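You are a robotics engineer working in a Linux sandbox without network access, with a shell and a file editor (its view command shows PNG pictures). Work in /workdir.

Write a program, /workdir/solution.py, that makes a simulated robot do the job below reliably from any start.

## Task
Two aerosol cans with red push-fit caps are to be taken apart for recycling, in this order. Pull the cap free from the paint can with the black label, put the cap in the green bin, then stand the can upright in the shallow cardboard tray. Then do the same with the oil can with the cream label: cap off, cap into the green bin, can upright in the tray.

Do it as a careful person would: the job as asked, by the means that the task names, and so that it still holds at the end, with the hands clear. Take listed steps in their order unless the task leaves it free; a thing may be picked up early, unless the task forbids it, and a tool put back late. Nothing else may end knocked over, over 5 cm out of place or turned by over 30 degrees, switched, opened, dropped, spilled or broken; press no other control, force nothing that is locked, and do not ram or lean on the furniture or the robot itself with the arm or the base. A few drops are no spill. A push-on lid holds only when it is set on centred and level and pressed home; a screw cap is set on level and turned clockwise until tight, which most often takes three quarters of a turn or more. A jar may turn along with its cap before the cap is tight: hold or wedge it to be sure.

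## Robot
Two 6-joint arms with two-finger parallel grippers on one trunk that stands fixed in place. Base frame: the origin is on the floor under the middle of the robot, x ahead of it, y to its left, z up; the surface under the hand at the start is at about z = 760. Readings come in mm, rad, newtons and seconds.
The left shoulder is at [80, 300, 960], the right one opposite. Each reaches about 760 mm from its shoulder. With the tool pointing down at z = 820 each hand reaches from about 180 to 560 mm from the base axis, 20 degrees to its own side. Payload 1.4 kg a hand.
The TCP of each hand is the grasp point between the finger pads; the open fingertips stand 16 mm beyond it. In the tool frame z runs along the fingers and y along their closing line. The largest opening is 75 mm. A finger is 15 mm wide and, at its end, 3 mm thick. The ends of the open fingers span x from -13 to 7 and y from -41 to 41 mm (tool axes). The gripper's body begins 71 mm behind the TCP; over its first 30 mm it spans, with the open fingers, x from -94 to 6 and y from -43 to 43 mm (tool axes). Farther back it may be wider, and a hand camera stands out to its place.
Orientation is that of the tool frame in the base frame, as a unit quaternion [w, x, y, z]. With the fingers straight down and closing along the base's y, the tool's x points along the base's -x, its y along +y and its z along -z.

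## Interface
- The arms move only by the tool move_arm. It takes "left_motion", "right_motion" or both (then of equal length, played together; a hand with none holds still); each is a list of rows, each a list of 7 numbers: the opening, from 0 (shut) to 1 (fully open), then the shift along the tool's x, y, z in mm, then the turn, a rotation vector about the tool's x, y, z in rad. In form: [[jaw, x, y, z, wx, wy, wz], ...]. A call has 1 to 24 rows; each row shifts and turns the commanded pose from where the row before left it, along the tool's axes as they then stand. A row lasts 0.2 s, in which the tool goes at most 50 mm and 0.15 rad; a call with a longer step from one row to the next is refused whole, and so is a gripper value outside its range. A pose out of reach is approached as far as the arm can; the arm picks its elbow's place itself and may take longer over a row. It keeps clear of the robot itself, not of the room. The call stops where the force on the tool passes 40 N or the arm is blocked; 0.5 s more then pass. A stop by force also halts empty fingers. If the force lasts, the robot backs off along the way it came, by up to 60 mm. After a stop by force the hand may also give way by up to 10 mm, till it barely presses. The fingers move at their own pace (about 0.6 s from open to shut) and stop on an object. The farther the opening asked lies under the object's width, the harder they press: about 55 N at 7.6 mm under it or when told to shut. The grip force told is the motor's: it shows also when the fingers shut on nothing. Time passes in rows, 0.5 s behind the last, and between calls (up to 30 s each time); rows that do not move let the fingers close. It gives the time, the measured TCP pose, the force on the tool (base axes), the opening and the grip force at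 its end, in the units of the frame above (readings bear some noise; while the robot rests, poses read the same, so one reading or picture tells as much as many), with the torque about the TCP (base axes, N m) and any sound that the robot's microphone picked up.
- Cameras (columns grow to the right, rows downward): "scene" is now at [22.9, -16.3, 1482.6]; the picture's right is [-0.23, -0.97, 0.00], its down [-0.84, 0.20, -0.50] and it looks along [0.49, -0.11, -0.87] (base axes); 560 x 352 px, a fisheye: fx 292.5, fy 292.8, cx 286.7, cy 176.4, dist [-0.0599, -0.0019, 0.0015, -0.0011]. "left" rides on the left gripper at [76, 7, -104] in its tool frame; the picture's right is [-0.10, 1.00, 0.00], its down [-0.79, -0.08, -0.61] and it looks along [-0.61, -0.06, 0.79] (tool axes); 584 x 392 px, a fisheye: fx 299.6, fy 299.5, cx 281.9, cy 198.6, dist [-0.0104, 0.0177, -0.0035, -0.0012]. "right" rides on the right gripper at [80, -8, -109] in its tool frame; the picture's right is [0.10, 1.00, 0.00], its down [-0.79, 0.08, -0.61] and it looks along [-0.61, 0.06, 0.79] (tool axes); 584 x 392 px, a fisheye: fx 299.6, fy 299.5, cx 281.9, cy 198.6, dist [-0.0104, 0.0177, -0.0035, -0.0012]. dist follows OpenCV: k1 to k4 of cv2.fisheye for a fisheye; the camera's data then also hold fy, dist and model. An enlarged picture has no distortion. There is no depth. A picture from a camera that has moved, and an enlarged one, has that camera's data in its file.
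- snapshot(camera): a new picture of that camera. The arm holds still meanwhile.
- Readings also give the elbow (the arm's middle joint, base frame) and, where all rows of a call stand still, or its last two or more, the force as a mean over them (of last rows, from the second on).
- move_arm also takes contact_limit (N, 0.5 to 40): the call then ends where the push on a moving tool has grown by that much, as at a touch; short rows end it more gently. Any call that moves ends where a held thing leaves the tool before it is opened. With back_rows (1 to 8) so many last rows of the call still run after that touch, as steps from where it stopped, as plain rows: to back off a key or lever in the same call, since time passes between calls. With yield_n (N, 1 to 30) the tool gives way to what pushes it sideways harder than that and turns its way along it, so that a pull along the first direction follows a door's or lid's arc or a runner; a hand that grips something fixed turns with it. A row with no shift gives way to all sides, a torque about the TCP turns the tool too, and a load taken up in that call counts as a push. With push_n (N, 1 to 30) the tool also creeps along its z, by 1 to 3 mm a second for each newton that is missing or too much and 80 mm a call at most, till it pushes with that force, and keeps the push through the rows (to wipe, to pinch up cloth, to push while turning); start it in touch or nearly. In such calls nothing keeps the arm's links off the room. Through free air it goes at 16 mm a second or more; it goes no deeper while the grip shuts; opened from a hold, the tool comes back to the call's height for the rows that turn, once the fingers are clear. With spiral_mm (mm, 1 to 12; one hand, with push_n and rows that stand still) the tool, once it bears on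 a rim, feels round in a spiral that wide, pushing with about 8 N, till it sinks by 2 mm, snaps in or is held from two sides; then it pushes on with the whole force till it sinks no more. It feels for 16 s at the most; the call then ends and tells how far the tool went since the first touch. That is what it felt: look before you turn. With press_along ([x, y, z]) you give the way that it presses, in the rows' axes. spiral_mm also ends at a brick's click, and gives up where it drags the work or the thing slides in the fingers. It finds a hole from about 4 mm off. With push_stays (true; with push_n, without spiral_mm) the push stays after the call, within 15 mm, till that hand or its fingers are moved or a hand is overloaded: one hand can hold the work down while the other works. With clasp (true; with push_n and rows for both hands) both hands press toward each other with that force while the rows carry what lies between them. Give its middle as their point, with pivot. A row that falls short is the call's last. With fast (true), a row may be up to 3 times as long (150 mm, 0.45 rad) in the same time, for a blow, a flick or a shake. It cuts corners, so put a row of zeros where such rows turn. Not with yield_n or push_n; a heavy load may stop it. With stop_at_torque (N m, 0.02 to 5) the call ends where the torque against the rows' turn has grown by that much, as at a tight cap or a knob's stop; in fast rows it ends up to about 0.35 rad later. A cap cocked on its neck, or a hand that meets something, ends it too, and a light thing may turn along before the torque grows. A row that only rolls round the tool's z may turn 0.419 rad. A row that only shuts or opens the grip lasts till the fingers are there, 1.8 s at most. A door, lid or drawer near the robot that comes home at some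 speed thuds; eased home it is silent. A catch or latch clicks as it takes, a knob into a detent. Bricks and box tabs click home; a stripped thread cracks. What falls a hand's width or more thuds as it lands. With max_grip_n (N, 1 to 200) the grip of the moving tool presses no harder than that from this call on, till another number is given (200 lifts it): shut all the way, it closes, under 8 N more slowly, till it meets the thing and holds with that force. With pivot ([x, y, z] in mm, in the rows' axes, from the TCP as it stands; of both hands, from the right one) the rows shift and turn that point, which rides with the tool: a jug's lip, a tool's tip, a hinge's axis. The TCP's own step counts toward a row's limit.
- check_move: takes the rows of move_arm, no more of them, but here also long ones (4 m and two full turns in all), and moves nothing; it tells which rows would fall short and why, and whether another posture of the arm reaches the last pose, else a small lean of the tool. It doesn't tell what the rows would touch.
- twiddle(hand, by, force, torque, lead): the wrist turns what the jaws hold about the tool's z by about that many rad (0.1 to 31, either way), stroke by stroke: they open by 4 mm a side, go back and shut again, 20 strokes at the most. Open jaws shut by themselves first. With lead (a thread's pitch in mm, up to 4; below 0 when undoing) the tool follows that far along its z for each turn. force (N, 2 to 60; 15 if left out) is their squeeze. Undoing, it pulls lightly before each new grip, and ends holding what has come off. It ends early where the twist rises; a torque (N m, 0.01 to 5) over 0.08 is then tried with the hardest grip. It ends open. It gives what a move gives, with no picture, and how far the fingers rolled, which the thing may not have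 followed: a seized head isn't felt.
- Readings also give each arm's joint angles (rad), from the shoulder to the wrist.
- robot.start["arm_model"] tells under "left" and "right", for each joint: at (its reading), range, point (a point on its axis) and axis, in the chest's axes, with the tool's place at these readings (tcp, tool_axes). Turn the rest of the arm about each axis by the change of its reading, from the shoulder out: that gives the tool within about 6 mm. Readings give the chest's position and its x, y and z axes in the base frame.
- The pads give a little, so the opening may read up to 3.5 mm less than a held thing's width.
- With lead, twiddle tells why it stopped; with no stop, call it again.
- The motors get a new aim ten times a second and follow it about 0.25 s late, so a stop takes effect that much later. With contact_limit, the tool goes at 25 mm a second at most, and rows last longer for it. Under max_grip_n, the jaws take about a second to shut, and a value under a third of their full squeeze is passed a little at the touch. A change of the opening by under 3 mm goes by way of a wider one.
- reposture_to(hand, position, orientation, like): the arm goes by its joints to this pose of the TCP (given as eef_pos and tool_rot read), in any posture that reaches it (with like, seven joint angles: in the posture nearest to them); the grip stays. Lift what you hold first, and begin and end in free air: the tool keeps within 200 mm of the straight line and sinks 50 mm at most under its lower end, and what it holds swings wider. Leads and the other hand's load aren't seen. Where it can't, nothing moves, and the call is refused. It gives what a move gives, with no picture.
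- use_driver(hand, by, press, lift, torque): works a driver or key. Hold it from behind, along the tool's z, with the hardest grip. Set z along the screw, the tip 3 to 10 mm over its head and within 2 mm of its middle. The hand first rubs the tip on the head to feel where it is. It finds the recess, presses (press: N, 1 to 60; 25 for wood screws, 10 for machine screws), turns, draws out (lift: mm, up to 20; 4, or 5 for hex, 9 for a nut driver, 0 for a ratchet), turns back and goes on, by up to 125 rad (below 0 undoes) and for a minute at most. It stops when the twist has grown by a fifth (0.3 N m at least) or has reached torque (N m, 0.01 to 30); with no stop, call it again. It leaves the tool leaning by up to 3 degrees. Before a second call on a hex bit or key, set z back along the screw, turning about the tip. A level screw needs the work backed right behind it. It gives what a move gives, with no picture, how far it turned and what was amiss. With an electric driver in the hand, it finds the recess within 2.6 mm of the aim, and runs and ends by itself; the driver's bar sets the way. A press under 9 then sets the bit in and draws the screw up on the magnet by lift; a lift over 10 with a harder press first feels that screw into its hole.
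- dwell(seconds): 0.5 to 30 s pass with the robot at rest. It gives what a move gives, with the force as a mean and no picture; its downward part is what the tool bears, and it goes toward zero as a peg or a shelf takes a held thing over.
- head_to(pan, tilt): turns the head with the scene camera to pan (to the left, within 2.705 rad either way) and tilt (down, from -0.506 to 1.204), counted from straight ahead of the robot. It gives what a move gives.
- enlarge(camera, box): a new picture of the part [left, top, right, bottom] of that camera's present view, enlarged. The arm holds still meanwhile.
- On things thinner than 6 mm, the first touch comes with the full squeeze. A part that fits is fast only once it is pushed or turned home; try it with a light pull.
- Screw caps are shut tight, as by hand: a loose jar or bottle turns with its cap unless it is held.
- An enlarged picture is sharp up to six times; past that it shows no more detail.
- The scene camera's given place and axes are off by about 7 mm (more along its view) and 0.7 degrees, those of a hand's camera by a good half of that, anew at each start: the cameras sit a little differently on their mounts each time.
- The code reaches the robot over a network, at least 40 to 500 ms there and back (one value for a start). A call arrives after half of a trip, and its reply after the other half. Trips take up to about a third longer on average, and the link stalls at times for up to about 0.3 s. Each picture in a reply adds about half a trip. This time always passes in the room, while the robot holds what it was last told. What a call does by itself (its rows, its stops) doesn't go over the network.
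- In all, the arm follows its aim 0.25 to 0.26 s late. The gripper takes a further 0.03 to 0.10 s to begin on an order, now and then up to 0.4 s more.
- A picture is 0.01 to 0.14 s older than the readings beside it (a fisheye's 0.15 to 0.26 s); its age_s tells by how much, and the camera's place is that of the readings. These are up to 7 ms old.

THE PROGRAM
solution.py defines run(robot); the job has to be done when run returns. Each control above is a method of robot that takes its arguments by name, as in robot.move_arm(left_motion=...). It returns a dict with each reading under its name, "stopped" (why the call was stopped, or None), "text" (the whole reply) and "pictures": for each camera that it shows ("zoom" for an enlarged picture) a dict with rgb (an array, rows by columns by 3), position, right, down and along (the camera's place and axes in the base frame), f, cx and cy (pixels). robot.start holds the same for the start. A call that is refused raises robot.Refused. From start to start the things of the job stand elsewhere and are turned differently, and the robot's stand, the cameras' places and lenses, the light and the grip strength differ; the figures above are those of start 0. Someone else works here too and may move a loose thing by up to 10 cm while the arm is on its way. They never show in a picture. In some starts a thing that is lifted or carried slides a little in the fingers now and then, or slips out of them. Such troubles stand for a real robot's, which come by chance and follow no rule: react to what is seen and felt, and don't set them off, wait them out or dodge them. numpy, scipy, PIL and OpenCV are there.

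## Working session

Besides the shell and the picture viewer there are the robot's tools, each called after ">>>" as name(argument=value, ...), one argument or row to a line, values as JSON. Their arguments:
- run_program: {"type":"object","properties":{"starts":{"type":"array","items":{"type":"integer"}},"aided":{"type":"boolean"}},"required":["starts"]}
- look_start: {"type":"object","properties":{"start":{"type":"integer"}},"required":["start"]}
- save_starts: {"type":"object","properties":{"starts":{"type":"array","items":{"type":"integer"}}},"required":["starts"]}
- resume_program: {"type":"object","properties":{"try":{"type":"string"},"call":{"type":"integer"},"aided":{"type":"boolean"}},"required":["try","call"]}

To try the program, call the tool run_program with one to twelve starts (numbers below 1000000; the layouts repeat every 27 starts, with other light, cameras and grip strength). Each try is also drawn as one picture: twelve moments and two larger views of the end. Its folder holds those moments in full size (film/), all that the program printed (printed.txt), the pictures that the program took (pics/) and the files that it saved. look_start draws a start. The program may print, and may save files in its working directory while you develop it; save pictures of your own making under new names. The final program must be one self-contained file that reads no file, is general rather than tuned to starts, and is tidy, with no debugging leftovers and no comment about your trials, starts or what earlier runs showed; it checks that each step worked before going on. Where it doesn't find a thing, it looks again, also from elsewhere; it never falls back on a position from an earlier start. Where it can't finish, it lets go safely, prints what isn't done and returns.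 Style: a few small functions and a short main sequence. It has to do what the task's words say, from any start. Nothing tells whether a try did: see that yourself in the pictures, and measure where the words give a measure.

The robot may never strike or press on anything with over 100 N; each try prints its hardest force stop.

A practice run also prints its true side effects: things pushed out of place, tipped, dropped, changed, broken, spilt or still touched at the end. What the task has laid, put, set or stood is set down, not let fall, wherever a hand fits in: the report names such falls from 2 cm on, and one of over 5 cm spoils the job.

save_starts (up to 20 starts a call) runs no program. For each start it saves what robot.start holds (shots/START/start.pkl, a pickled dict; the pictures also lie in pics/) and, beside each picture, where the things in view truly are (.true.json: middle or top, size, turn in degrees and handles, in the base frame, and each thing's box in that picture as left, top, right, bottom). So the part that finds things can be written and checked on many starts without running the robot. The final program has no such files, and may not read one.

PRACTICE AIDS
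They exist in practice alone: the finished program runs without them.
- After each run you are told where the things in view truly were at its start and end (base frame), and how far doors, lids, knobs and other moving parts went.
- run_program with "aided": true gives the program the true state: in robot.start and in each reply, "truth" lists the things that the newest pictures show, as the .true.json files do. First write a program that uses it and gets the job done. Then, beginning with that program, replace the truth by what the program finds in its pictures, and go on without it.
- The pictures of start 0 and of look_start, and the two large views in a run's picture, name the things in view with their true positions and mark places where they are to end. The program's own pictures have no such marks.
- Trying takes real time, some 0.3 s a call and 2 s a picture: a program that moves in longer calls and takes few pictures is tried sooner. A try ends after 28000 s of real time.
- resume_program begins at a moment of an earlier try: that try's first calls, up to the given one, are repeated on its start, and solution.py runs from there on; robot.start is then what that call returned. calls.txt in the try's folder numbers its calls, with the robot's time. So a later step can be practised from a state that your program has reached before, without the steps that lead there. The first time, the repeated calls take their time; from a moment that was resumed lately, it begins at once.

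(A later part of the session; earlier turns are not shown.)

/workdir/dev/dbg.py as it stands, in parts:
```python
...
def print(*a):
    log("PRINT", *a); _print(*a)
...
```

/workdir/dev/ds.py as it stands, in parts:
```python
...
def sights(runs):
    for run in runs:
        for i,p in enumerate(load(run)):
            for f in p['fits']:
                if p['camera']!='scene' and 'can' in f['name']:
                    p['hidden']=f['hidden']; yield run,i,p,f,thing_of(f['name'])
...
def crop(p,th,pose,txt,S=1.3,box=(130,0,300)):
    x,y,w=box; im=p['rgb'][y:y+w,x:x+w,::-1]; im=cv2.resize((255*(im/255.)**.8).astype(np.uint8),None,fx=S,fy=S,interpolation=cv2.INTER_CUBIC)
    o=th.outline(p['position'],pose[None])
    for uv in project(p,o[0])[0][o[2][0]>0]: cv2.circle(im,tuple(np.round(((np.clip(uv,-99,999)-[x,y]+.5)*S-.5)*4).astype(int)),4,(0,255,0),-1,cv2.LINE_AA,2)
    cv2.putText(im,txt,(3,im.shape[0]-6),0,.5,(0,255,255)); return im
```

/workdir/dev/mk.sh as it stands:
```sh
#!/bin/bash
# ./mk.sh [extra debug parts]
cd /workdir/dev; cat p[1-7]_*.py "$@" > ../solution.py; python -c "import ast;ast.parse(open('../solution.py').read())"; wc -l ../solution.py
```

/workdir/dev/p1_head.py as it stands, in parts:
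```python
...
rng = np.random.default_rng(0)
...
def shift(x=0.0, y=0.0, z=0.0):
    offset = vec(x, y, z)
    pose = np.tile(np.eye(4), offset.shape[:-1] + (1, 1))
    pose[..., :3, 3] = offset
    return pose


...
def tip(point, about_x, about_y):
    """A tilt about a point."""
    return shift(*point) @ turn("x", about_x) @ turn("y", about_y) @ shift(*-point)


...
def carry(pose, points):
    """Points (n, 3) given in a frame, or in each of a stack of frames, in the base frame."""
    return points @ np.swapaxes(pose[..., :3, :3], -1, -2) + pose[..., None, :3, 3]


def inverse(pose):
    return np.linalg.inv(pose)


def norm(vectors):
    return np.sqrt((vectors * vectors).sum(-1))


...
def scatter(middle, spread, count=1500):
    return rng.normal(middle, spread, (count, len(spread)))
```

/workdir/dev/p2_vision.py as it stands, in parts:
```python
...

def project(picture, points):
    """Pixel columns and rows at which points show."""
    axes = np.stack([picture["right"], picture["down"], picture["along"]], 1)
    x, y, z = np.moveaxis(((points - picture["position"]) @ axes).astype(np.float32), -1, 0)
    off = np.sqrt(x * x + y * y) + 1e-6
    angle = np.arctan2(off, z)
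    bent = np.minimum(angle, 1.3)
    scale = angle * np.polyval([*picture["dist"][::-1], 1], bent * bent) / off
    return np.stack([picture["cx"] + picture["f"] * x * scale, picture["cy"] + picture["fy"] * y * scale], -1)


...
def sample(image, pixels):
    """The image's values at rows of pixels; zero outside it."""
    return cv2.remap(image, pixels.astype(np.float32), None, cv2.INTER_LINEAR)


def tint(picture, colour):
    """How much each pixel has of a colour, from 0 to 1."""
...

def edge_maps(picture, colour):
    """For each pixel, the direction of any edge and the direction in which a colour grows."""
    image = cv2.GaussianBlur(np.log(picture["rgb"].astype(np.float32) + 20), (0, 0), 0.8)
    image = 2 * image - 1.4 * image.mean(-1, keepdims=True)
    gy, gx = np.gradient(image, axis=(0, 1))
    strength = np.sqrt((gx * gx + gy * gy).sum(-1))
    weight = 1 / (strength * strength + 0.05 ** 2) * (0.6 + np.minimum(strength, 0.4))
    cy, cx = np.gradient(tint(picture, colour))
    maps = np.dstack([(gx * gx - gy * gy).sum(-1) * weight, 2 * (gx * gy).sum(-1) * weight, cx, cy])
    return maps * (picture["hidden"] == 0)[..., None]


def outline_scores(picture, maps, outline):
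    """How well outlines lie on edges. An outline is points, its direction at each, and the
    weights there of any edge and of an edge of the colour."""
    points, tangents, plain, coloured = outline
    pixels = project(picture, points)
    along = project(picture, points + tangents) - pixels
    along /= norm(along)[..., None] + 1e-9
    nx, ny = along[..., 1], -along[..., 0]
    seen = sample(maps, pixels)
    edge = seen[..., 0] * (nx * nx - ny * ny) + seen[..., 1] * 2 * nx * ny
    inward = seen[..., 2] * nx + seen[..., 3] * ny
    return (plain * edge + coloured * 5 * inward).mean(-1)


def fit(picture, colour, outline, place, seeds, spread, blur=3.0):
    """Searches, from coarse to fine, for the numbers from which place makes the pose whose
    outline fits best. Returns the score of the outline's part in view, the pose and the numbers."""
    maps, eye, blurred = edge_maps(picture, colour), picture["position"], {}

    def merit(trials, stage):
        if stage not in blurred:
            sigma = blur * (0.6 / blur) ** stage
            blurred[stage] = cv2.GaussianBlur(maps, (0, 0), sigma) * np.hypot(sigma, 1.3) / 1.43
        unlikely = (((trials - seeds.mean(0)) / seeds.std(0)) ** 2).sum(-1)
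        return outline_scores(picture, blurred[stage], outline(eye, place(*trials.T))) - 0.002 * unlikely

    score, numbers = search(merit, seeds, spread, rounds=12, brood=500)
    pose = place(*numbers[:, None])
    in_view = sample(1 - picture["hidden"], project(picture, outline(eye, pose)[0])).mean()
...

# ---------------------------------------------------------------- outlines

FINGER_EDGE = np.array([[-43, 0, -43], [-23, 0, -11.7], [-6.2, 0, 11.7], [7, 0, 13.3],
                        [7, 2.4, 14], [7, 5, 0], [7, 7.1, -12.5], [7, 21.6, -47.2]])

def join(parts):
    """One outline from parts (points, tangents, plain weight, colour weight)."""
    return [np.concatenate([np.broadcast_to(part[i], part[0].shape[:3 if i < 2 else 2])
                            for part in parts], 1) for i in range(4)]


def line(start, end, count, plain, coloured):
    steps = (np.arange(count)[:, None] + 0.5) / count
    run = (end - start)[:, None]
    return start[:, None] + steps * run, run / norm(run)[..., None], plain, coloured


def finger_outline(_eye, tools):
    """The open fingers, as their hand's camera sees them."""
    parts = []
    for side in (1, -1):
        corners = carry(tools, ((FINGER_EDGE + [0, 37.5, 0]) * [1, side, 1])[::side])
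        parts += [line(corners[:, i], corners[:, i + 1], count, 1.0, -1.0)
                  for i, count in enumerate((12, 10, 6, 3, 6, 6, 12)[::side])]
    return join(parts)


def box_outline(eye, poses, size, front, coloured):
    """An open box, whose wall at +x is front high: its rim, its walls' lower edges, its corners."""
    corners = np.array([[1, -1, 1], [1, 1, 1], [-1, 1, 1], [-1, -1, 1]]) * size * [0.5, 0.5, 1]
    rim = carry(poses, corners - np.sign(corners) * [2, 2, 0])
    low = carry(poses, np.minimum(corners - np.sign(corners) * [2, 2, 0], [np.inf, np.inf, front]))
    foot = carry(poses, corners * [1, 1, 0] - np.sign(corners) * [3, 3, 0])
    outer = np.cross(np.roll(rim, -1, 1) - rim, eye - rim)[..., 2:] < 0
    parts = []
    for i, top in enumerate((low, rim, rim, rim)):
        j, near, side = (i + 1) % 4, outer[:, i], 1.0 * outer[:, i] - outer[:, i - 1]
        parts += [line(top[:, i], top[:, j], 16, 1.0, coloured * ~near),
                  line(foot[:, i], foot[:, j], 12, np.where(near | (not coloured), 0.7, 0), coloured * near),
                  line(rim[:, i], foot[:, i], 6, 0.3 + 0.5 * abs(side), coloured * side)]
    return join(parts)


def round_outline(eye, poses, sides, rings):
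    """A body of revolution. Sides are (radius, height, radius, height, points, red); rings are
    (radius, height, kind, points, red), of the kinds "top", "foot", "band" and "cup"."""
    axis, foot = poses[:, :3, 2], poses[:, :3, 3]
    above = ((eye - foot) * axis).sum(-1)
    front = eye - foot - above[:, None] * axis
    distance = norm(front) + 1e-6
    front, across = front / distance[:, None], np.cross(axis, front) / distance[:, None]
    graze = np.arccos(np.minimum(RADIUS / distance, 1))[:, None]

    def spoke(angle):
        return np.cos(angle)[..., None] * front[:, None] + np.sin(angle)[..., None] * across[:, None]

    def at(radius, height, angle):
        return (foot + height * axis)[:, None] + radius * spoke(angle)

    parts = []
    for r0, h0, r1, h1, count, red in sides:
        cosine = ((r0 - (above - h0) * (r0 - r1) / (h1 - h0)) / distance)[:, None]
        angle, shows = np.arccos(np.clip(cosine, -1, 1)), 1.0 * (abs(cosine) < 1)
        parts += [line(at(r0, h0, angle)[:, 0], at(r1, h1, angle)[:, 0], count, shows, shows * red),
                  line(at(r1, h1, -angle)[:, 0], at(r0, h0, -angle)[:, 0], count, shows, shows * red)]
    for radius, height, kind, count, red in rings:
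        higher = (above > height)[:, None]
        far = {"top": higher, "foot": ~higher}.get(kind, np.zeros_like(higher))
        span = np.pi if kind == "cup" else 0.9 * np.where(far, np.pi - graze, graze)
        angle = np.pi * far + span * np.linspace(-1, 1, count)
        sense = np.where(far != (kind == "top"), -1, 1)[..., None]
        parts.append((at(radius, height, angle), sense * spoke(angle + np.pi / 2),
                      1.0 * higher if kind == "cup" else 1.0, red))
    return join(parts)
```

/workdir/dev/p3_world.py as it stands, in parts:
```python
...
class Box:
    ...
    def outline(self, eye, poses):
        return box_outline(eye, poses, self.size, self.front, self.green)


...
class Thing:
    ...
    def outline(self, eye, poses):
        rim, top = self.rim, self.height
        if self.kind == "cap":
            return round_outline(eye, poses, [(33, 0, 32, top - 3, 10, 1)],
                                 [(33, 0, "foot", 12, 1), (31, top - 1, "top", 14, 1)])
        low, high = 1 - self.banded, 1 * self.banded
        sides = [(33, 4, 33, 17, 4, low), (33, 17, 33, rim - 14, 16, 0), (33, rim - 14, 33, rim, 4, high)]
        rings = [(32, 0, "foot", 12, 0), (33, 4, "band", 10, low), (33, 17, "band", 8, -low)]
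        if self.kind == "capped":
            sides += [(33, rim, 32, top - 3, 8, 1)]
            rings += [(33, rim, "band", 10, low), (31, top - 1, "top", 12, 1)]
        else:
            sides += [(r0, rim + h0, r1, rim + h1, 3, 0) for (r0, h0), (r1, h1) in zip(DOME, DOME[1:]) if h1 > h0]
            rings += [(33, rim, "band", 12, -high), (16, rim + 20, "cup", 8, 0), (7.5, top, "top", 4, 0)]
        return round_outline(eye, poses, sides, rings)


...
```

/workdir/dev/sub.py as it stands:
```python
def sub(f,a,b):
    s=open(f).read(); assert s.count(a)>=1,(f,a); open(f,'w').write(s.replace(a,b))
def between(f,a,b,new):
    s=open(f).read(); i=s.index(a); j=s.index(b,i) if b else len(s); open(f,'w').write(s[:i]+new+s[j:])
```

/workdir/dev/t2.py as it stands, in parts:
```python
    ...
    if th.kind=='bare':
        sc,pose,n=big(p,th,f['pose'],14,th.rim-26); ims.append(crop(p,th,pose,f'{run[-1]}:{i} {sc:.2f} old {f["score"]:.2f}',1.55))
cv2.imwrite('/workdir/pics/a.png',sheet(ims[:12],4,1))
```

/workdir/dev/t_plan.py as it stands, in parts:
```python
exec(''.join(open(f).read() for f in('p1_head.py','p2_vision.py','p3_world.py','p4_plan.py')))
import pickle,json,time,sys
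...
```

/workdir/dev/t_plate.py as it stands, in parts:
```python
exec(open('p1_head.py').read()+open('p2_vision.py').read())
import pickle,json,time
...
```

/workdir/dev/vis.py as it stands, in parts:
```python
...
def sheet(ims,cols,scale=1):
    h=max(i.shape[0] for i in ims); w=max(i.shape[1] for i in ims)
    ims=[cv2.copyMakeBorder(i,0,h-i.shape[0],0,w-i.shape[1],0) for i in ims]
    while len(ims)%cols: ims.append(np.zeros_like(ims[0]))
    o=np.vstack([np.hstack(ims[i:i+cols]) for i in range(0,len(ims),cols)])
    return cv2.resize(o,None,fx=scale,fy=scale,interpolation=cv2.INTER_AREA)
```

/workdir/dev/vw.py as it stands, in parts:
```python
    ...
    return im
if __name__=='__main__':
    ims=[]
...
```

View /workdir/pics/a.png

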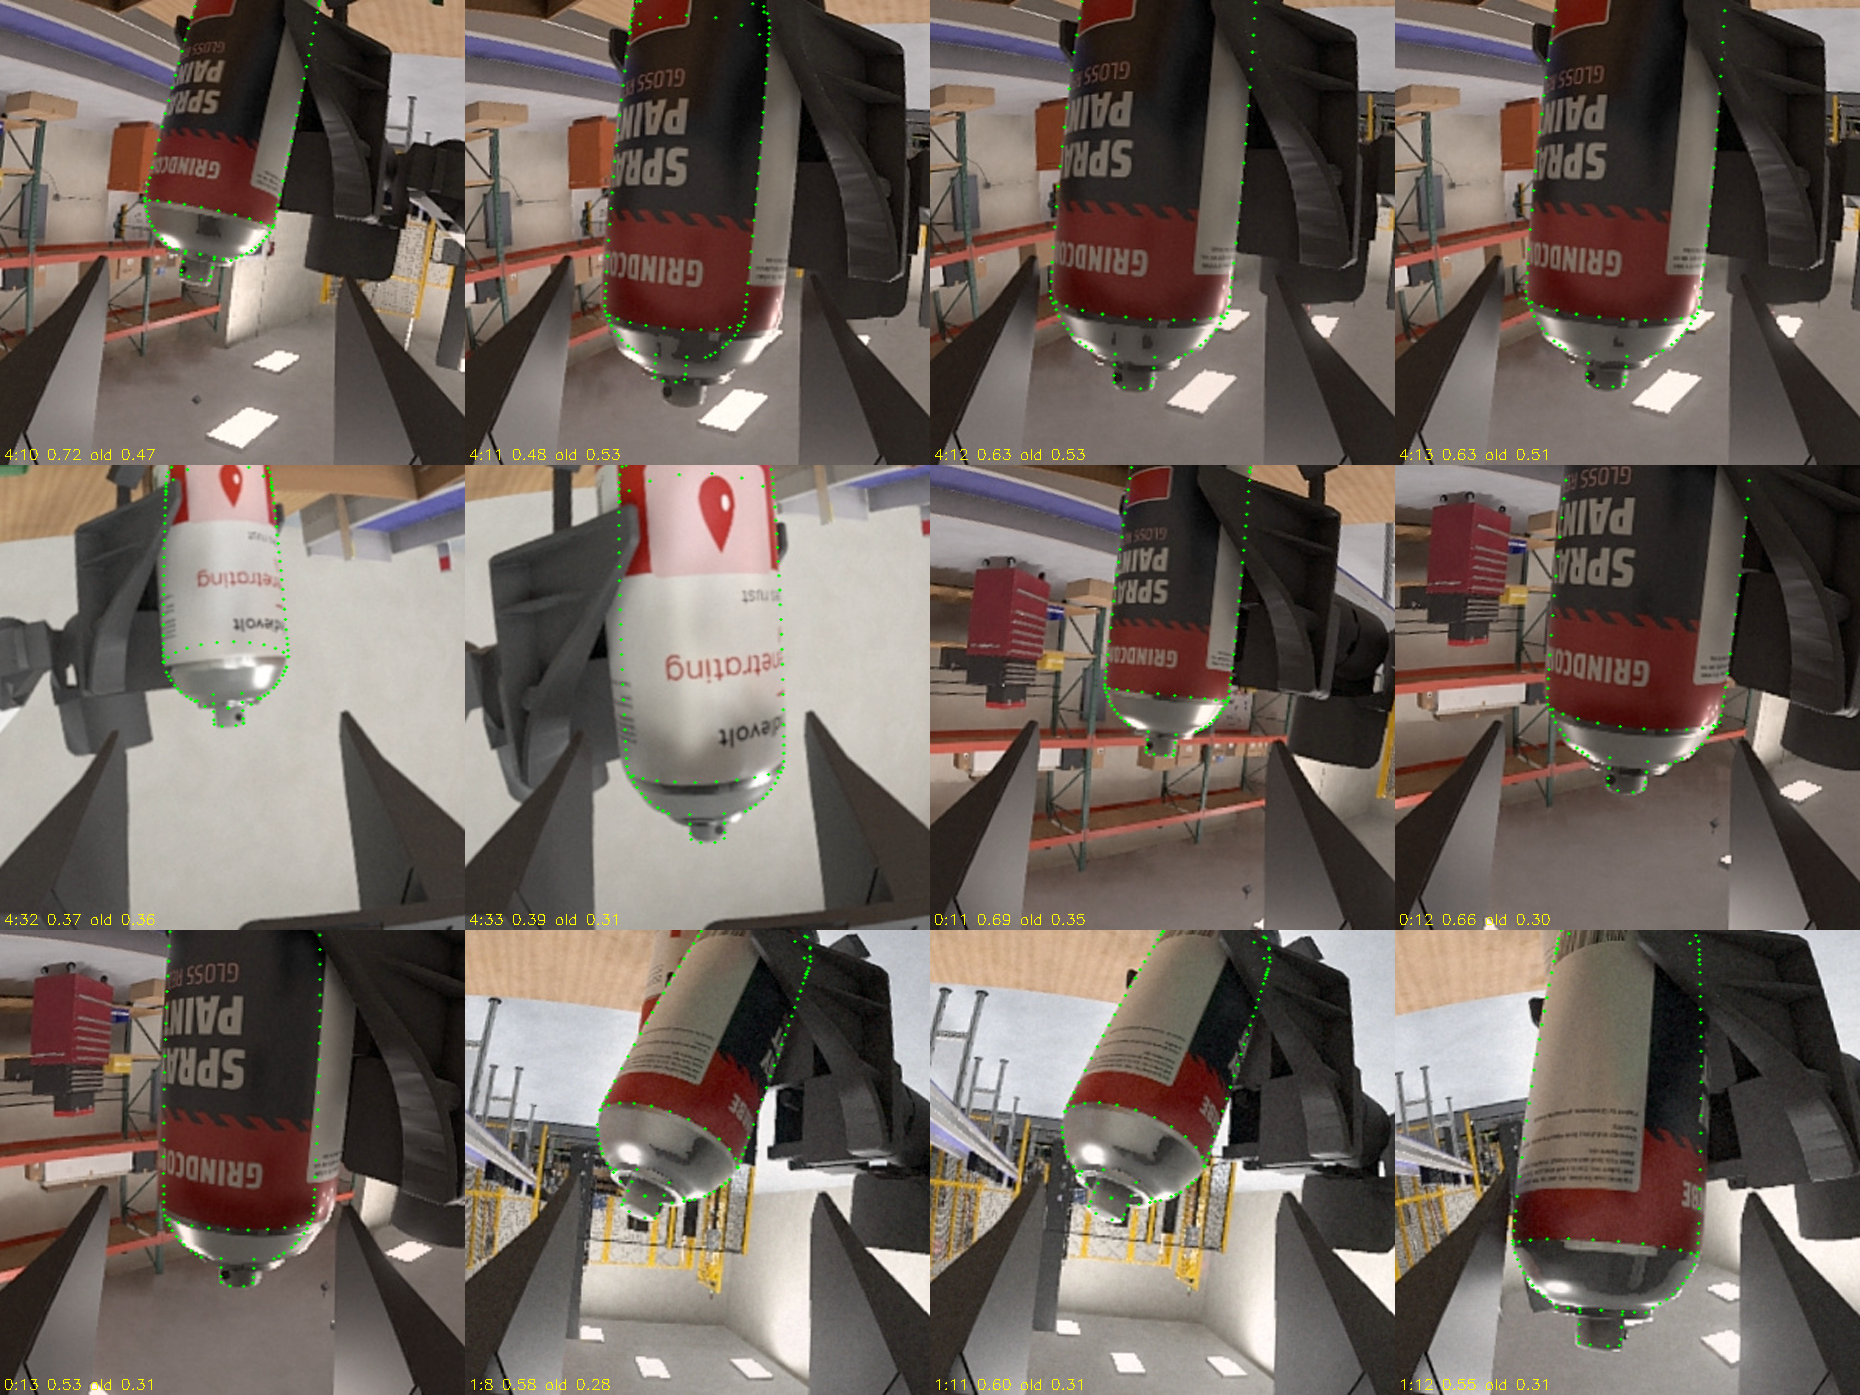

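```bash
cd /workdir/dev; cat > t3.py <<'E'
from ds import *
import pickle,time
def trace(picture, outline):
    points, tangents, plain, coloured = outline
    pixels = project(picture, points)
    along = project(picture, points + tangents) - pixels
    return pixels, along[..., ::-1] * [1, -1] / (norm(along)[..., None] + 1e-9), plain, coloured
def scores(maps, traced):
    pixels, normals, plain, coloured = traced
    nx, ny = normals[...,0], normals[...,1]
    seen = sample(maps, pixels)
    edge = seen[..., 0] * (nx * nx - ny * ny) + seen[..., 1] * 2 * nx * ny
    return (plain * edge + coloured * 5 * (seen[..., 2] * nx + seen[..., 3] * ny)).mean(-1)
def fit2(picture, colour, outline, place, seeds, blur, K=64, lam=16, R=10, step=1.0, end=0.6, Kend=4):
    maps, eye = edge_maps(picture, colour), picture["position"]
    mean, spread = seeds.mean(0), seeds.std(0); d=len(mean)
    def traced(rows): return trace(picture, outline(eye, place(*rows.reshape(-1, d).T)))
    trials = seeds[:, None]
    for stage in np.linspace(0, 1, R):
        sigma = blur * (end / blur) ** stage
        blurred = cv2.GaussianBlur(maps, (0, 0), sigma) * np.hypot(sigma, 1.3) / 1.43
        merits = scores(blurred, traced(trials)).reshape(trials.shape[:2]) - 0.002 * (((trials - mean) / spread) ** 2).sum(-1)
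        count = int(K * (Kend / K) ** stage)
        best = np.argsort(-merits.max(1))[:count]
        rows = trials[best, merits[best].argmax(1)]
        pixels, normals = [a.reshape(count, d + 1, -1, 2) for a in traced(rows[:, None] + np.vstack([np.zeros(d), np.diag(spread / 100)]))[:2]]
        slopes = ((pixels[:, 1:] - pixels[:, :1]) * normals[:, :1]).sum(-1) * 100 / (sigma * step)
        shape = np.linalg.cholesky(inverse(slopes @ slopes.transpose(0, 2, 1) * d / slopes.shape[2] + 4 * np.eye(d)))
        n = int(lam * (K / count) ** 0.6)
        noise = rng.normal(size=(count, n, d)) * np.linspace(0, 1.5, n)[:, None]
        trials = rows[:, None] + noise @ shape.transpose(0, 2, 1) * spread
    pose = place(*rows[:1].T)
    in_view = sample(1 - picture["hidden"], traced(rows[:1])[0]).mean()
    return merits.max() / max(in_view, 0.4), pose[0], rows[0]
def gz_of(p,th,pose):
    t=p['tools'][p['camera']]
    return th.rim-26 if th.kind=='bare' else 42 if abs(t[2,2])<0.3 else th.height-24
def placer(pose,gz):
    def place(x,y,z,a,b): return pose@shift(x,y,z)@tip(np.array([0,0,gz]),a,b)
    return place
if __name__=='__main__':
    D=[];ims=[]
    for run,i,p,f,th in sights(sys.argv[1:]):
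        gz=gz_of(p,th,f['pose'])
        if gz>100 and th.kind=='capped' or (run,i)==('014',4) or (run=='017_start2' and i>8): continue
        sp=np.array([14,14,10,.12,.12])
        sc,pose,n=max((fit2(p,'red',th.outline,placer(f['pose'],gz),scatter(0,sp,6000),bl,K=200,R=14) for bl in(3,5)),key=lambda r:r[0])
        D.append((run,i,pose,sc,gz)); ims.append(crop(p,th,pose,f'{run[-1]}:{i} {sc:.2f} old {f["score"]:.2f}',.95))
    pickle.dump(D,open('gt.pkl','wb')); cv2.imwrite('/workdir/pics/a.png',sheet(ims,7,1))
E
time python t3.py 014 017_start0 017_start1 017_start2
```

```text
real	1m23.492s
user	1m7.951s
sys	0m5.908s
```

View /workdir/pics/a.png

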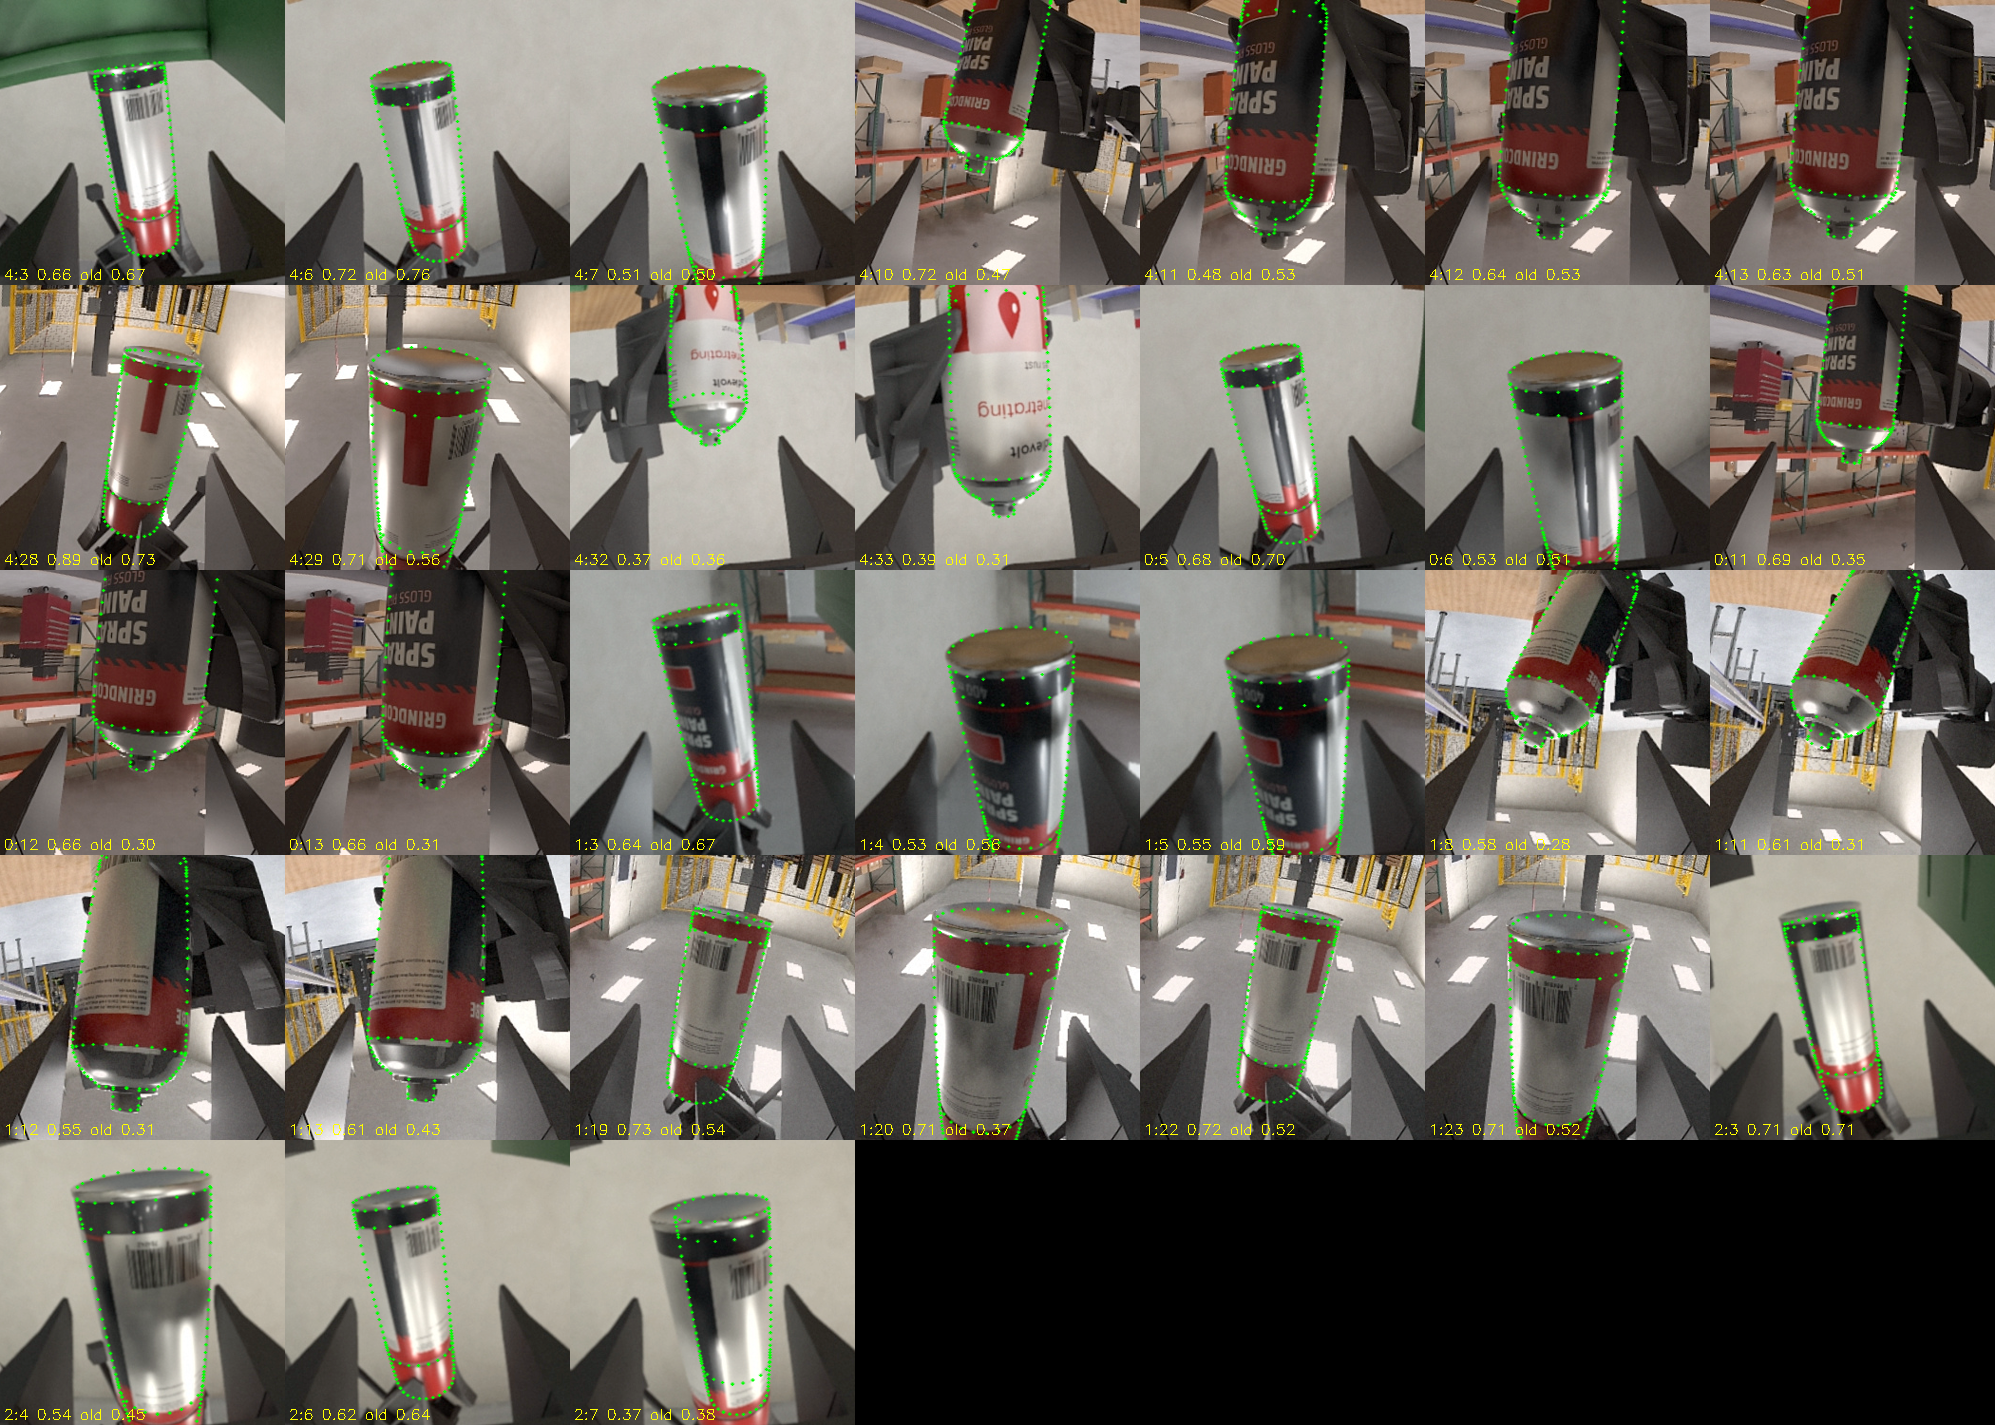

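```bash
cd /workdir/dev; cat > ed.py <<'E'
from sub import *
between('p2_vision.py','def edge_maps','# ---------------------------------------------------------------- outlines','''def edge_maps(picture, colour):
    """For each pixel: the direction of any edge, the directions in which a colour and darkness
    grow, and whether it is in view."""
    image = cv2.GaussianBlur(np.log(picture["rgb"].astype(np.float32) + 20), (0, 0), 0.8)
    gy, gx = np.gradient(2 * image - 1.4 * image.mean(-1, keepdims=True), axis=(0, 1))
    strength = np.sqrt((gx * gx + gy * gy).sum(-1))
    weight = (0.6 + np.minimum(strength, 0.4)) / (strength * strength + 0.04 ** 2)
    maps = np.dstack([(gx * gx - gy * gy).sum(-1) * weight, 2 * (gx * gy).sum(-1) * weight,
                      *np.gradient(5 * tint(picture, colour))[::-1], *np.gradient(7 * tint(picture, "dark"))[::-1]])
    return maps * (1 - picture["hidden"])[..., None]


def trace(picture, outline):
    """An outline in a picture: its pixels, the inward direction at each, and its weights."""
    points, tangents, weights = outline
    pixels = project(picture, points)
    along = project(picture, points + tangents) - pixels
    return pixels, along[..., ::-1] * np.float32([1, -1]) / (norm(along)[..., None] + 1e-9), weights


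def agreement(maps, in_view, pixels, normals, weights):
    """How well traced outlines lie on edges. What is out of view counts as middling."""
    x, y = normals[..., 0], normals[..., 1]
    plain, tinted = sample(maps[0], pixels), sample(maps[1], pixels)
    scores = (weights[..., 0] * (plain[..., 0] * (x * x - y * y) + plain[..., 1] * 2 * x * y)
              + weights[..., 1] * (tinted[..., 0] * x + tinted[..., 1] * y)
              + weights[..., 2] * (tinted[..., 2] * x + tinted[..., 3] * y))
    return (scores + NEUTRAL * abs(weights).sum(-1) * (1 - sample(in_view, pixels))).mean(-1)


def fit(picture, colour, outline, place, seeds, blur):
    """Searches for the numbers from which place makes the pose whose outline fits best. The best
    seeds climb on their own, from coarse to fine. Returns a score, the pose and the numbers."""
    maps, in_view = edge_maps(picture, colour), 1 - picture["hidden"]
    mean, spread, size = seeds.mean(0), seeds.std(0), seeds.shape[1]

    def traced(rows):
        return trace(picture, outline(picture["position"], place(*rows.reshape(-1, size).T)))

    trials = seeds[:, None]
    for stage in np.linspace(0, 1, 10):
        sigma, count = blur * (0.6 / blur) ** stage, int(64 / 16 ** stage)
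        blurred = np.split(cv2.GaussianBlur(maps, (0, 0), sigma) * (np.hypot(sigma, 1.3) / 1.43).item(), [2], -1)
        scores = agreement(blurred, in_view, *traced(trials)).reshape(trials.shape[:2])
        merits = scores - PRIOR * (((trials - mean) / spread) ** 2).sum(-1)
        best = np.argsort(-merits.max(1))[:count]
        rows, scores = trials[best, merits[best].argmax(1)], scores[best, merits[best].argmax(1)]
        # The next steps are shaped so that each moves the outline by about the blur.
        probes = rows[:, None] + np.eye(size + 1, size, -1) * spread / 100
        pixels, normals = (part.reshape(count, size + 1, -1, 2) for part in traced(probes)[:2])
        slopes = ((pixels[:, 1:] - pixels[:, :1]) * normals[:, :1]).sum(-1) * 100 / sigma
        shape = np.linalg.cholesky(inverse(slopes @ slopes.swapaxes(1, 2) * size / slopes.shape[2] + 4 * np.eye(size)))
        lengths = np.linspace(0, 1.5, int(200 / count ** 0.6))[:, None]
        trials = rows[:, None] + (lengths * rng.normal(size=(count, len(lengths), size))) @ shape.swapaxes(1, 2) * spread
    pixels, _, weights = traced(rows[0])
    weights, seen = abs(weights).sum(-1), sample(in_view, pixels)
    score = (scores[0] - NEUTRAL * (weights * (1 - seen)).mean()) / max((weights * seen).mean(), 0.4 * weights.mean())
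    return score, place(*rows[:1].T)[0], rows[0]


''')
sub('p2_vision.py','def project(','NEUTRAL, PRIOR = 0.25, 0.005\n\n\ndef project(')
between('p2_vision.py','def join(parts)','def round_outline','''def join(parts):
    """One outline from parts: points, tangents, and the weights there of any edge, of an edge
    with the colour inside, and of one that is darker inside."""
    weights = [np.stack([np.broadcast_to(weight, part[0].shape[:2]) for weight in (*part[2:], 0, 0)[:3]], -1)
               for part in parts]
    return (np.concatenate([part[0] for part in parts], 1),
            np.concatenate([np.broadcast_to(part[1], part[0].shape) for part in parts], 1),
            np.concatenate(weights, 1, dtype=np.float32))


def line(start, end, count, *weights):
    steps = (np.arange(count)[:, None] + 0.5) / count
    run = (end - start)[:, None]
    return start[:, None] + steps * run, run / norm(run)[..., None], *weights


def finger_outline(_eye, tools):
    """The open fingers, as their hand's camera sees them."""
    parts = []
    for side in (1, -1):
        corners = carry(tools, ((FINGER_EDGE + [0, 37.5, 0]) * [1, side, 1])[::side])
        parts += [line(corners[:, i], corners[:, i + 1], count, 1.0, 0, -0.7)
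                  for i, count in enumerate((12, 10, 6, 3, 6, 6, 12)[::side])]
    return join(parts)


def box_outline(eye, poses, size, front, green):
    """An open box, whose wall at +x is front high: its rim, its walls' lower edges, its corners."""
    corners = np.array([[1, -1, 1], [1, 1, 1], [-1, 1, 1], [-1, -1, 1]]) * size * [0.5, 0.5, 1]
    rim = carry(poses, corners - np.sign(corners) * [2, 2, 0])
    low = carry(poses, np.minimum(corners - np.sign(corners) * [2, 2, 0], [np.inf, np.inf, front]))
    foot = carry(poses, corners * [1, 1, 0] - np.sign(corners) * [3, 3, 0])
    outer = np.cross(np.roll(rim, -1, 1) - rim, eye - rim)[..., 2:] < 0
    parts = []
    for i, top in enumerate((low, rim, rim, rim)):
        j, near, side = (i + 1) % 4, outer[:, i], 1.0 * outer[:, i] - outer[:, i - 1]
        parts += [line(top[:, i], top[:, j], 16, 1.0, green * ~near),
                  line(foot[:, i], foot[:, j], 12, np.where(near | (not green), 0.7, 0), green * near),
                  line(rim[:, i], foot[:, i], 6, 0.3 + 0.5 * abs(side), green * side)]
    return join(parts)


''')
sub('p2_vision.py','count, red in sides','count, *tints in sides')
sub('p2_vision.py','count, shows, shows * red),','count, *weights),')
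sub('p2_vision.py','count, shows, shows * red)]','count, *weights)]')
sub('p2_vision.py','''        angle, shows = np.arccos(np.clip(cosine, -1, 1)), 1.0 * (abs(cosine) < 1)
''','''        angle, weights = np.arccos(np.clip(cosine, -1, 1)), [weight * (abs(cosine) < 1) for weight in (1, *tints)]
''')
sub('p2_vision.py','count, red in rings','count, *tints in rings')
sub('p2_vision.py','else 1.0, red))','else 1.0, *tints))')
sub('p2_vision.py','''    """A body of revolution. Sides are (radius, height, radius, height, points, red); rings are
    (radius, height, kind, points, red), of the kinds "top", "foot", "band" and "cup"."""''','''    """A body of revolution. Sides are (radius, height, radius, height, points, red, dark); rings
    are (radius, height, kind, points, red, dark), of the kinds "top", "foot", "band" and "cup"."""''')
sub('p3_world.py','''(33, 4, 33, 17, 4, low), (33, 17, 33, rim - 14, 16, 0)''','''(33, 4, 33, 17, 5, low, high), (33, 17, 33, rim - 14, 12)''')
sub('p3_world.py','''(32, 0, "foot", 12, 0), (33, 4, "band", 10, low), (33, 17, "band", 8, -low)]''','''(32, 0, "foot", 12), (33, 4, "band", 10, low, high), (33, 17, "band", 8, -low, -high)]''')
sub('p3_world.py','3, 0) for','3) for'); sub('p3_world.py','"cup", 8, 0), (7.5, top, "top", 4, 0)]','"cup", 8), (7.5, top, "top", 4)]')
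E
python ed.py; ./mk.sh
sed -i 's/\[o\[2\]\[0\]>0\]/[o[2][0,:,0]>0]/' ds.py
cat > t3.py <<'E'
from ds import *
import pickle,time
def gz_of(p,th,pose):
    t=p['tools'][p['camera']]
    return th.rim-26 if th.kind=='bare' else 42 if abs(t[2,2])<0.3 else th.height-24
def placer(pose,gz):
    def place(x,y,z,a,b): return pose@shift(x,y,z)@tip(np.array([0,0,gz]),a,b)
    return place
if __name__=='__main__':
    D=[];ims=[]
    for run,i,p,f,th in sights(sys.argv[1:]):
        gz=gz_of(p,th,f['pose'])
        if gz>130 and th.kind=='capped' or (run,i)==('014',4) or (run=='017_start2' and i>8): continue
        sp=np.array([16,16,12,.14,.14]); t=time.time()
        sc,pose,n=max((fit(p,'red',th.outline,placer(f['pose'],gz),scatter(0,sp,4000),bl) for bl in(3,5,4)),key=lambda r:r[0])
        D.append((run,i,pose,sc,gz)); ims.append(crop(p,th,pose,f'{run[-1]}:{i} {sc:.2f} old {f["score"]:.2f}',.95))
    print((time.time()-t)/3)
    pickle.dump(D,open('gt.pkl','wb')); cv2.imwrite('/workdir/pics/a.png',sheet(ims,7,1))
E
time python t3.py 014 017_start0 017_start1 017_start2
```

```text
1246 ../solution.py
0.36526695887247723
real	0m38.341s
user	0m34.934s
sys	0m2.195s
```

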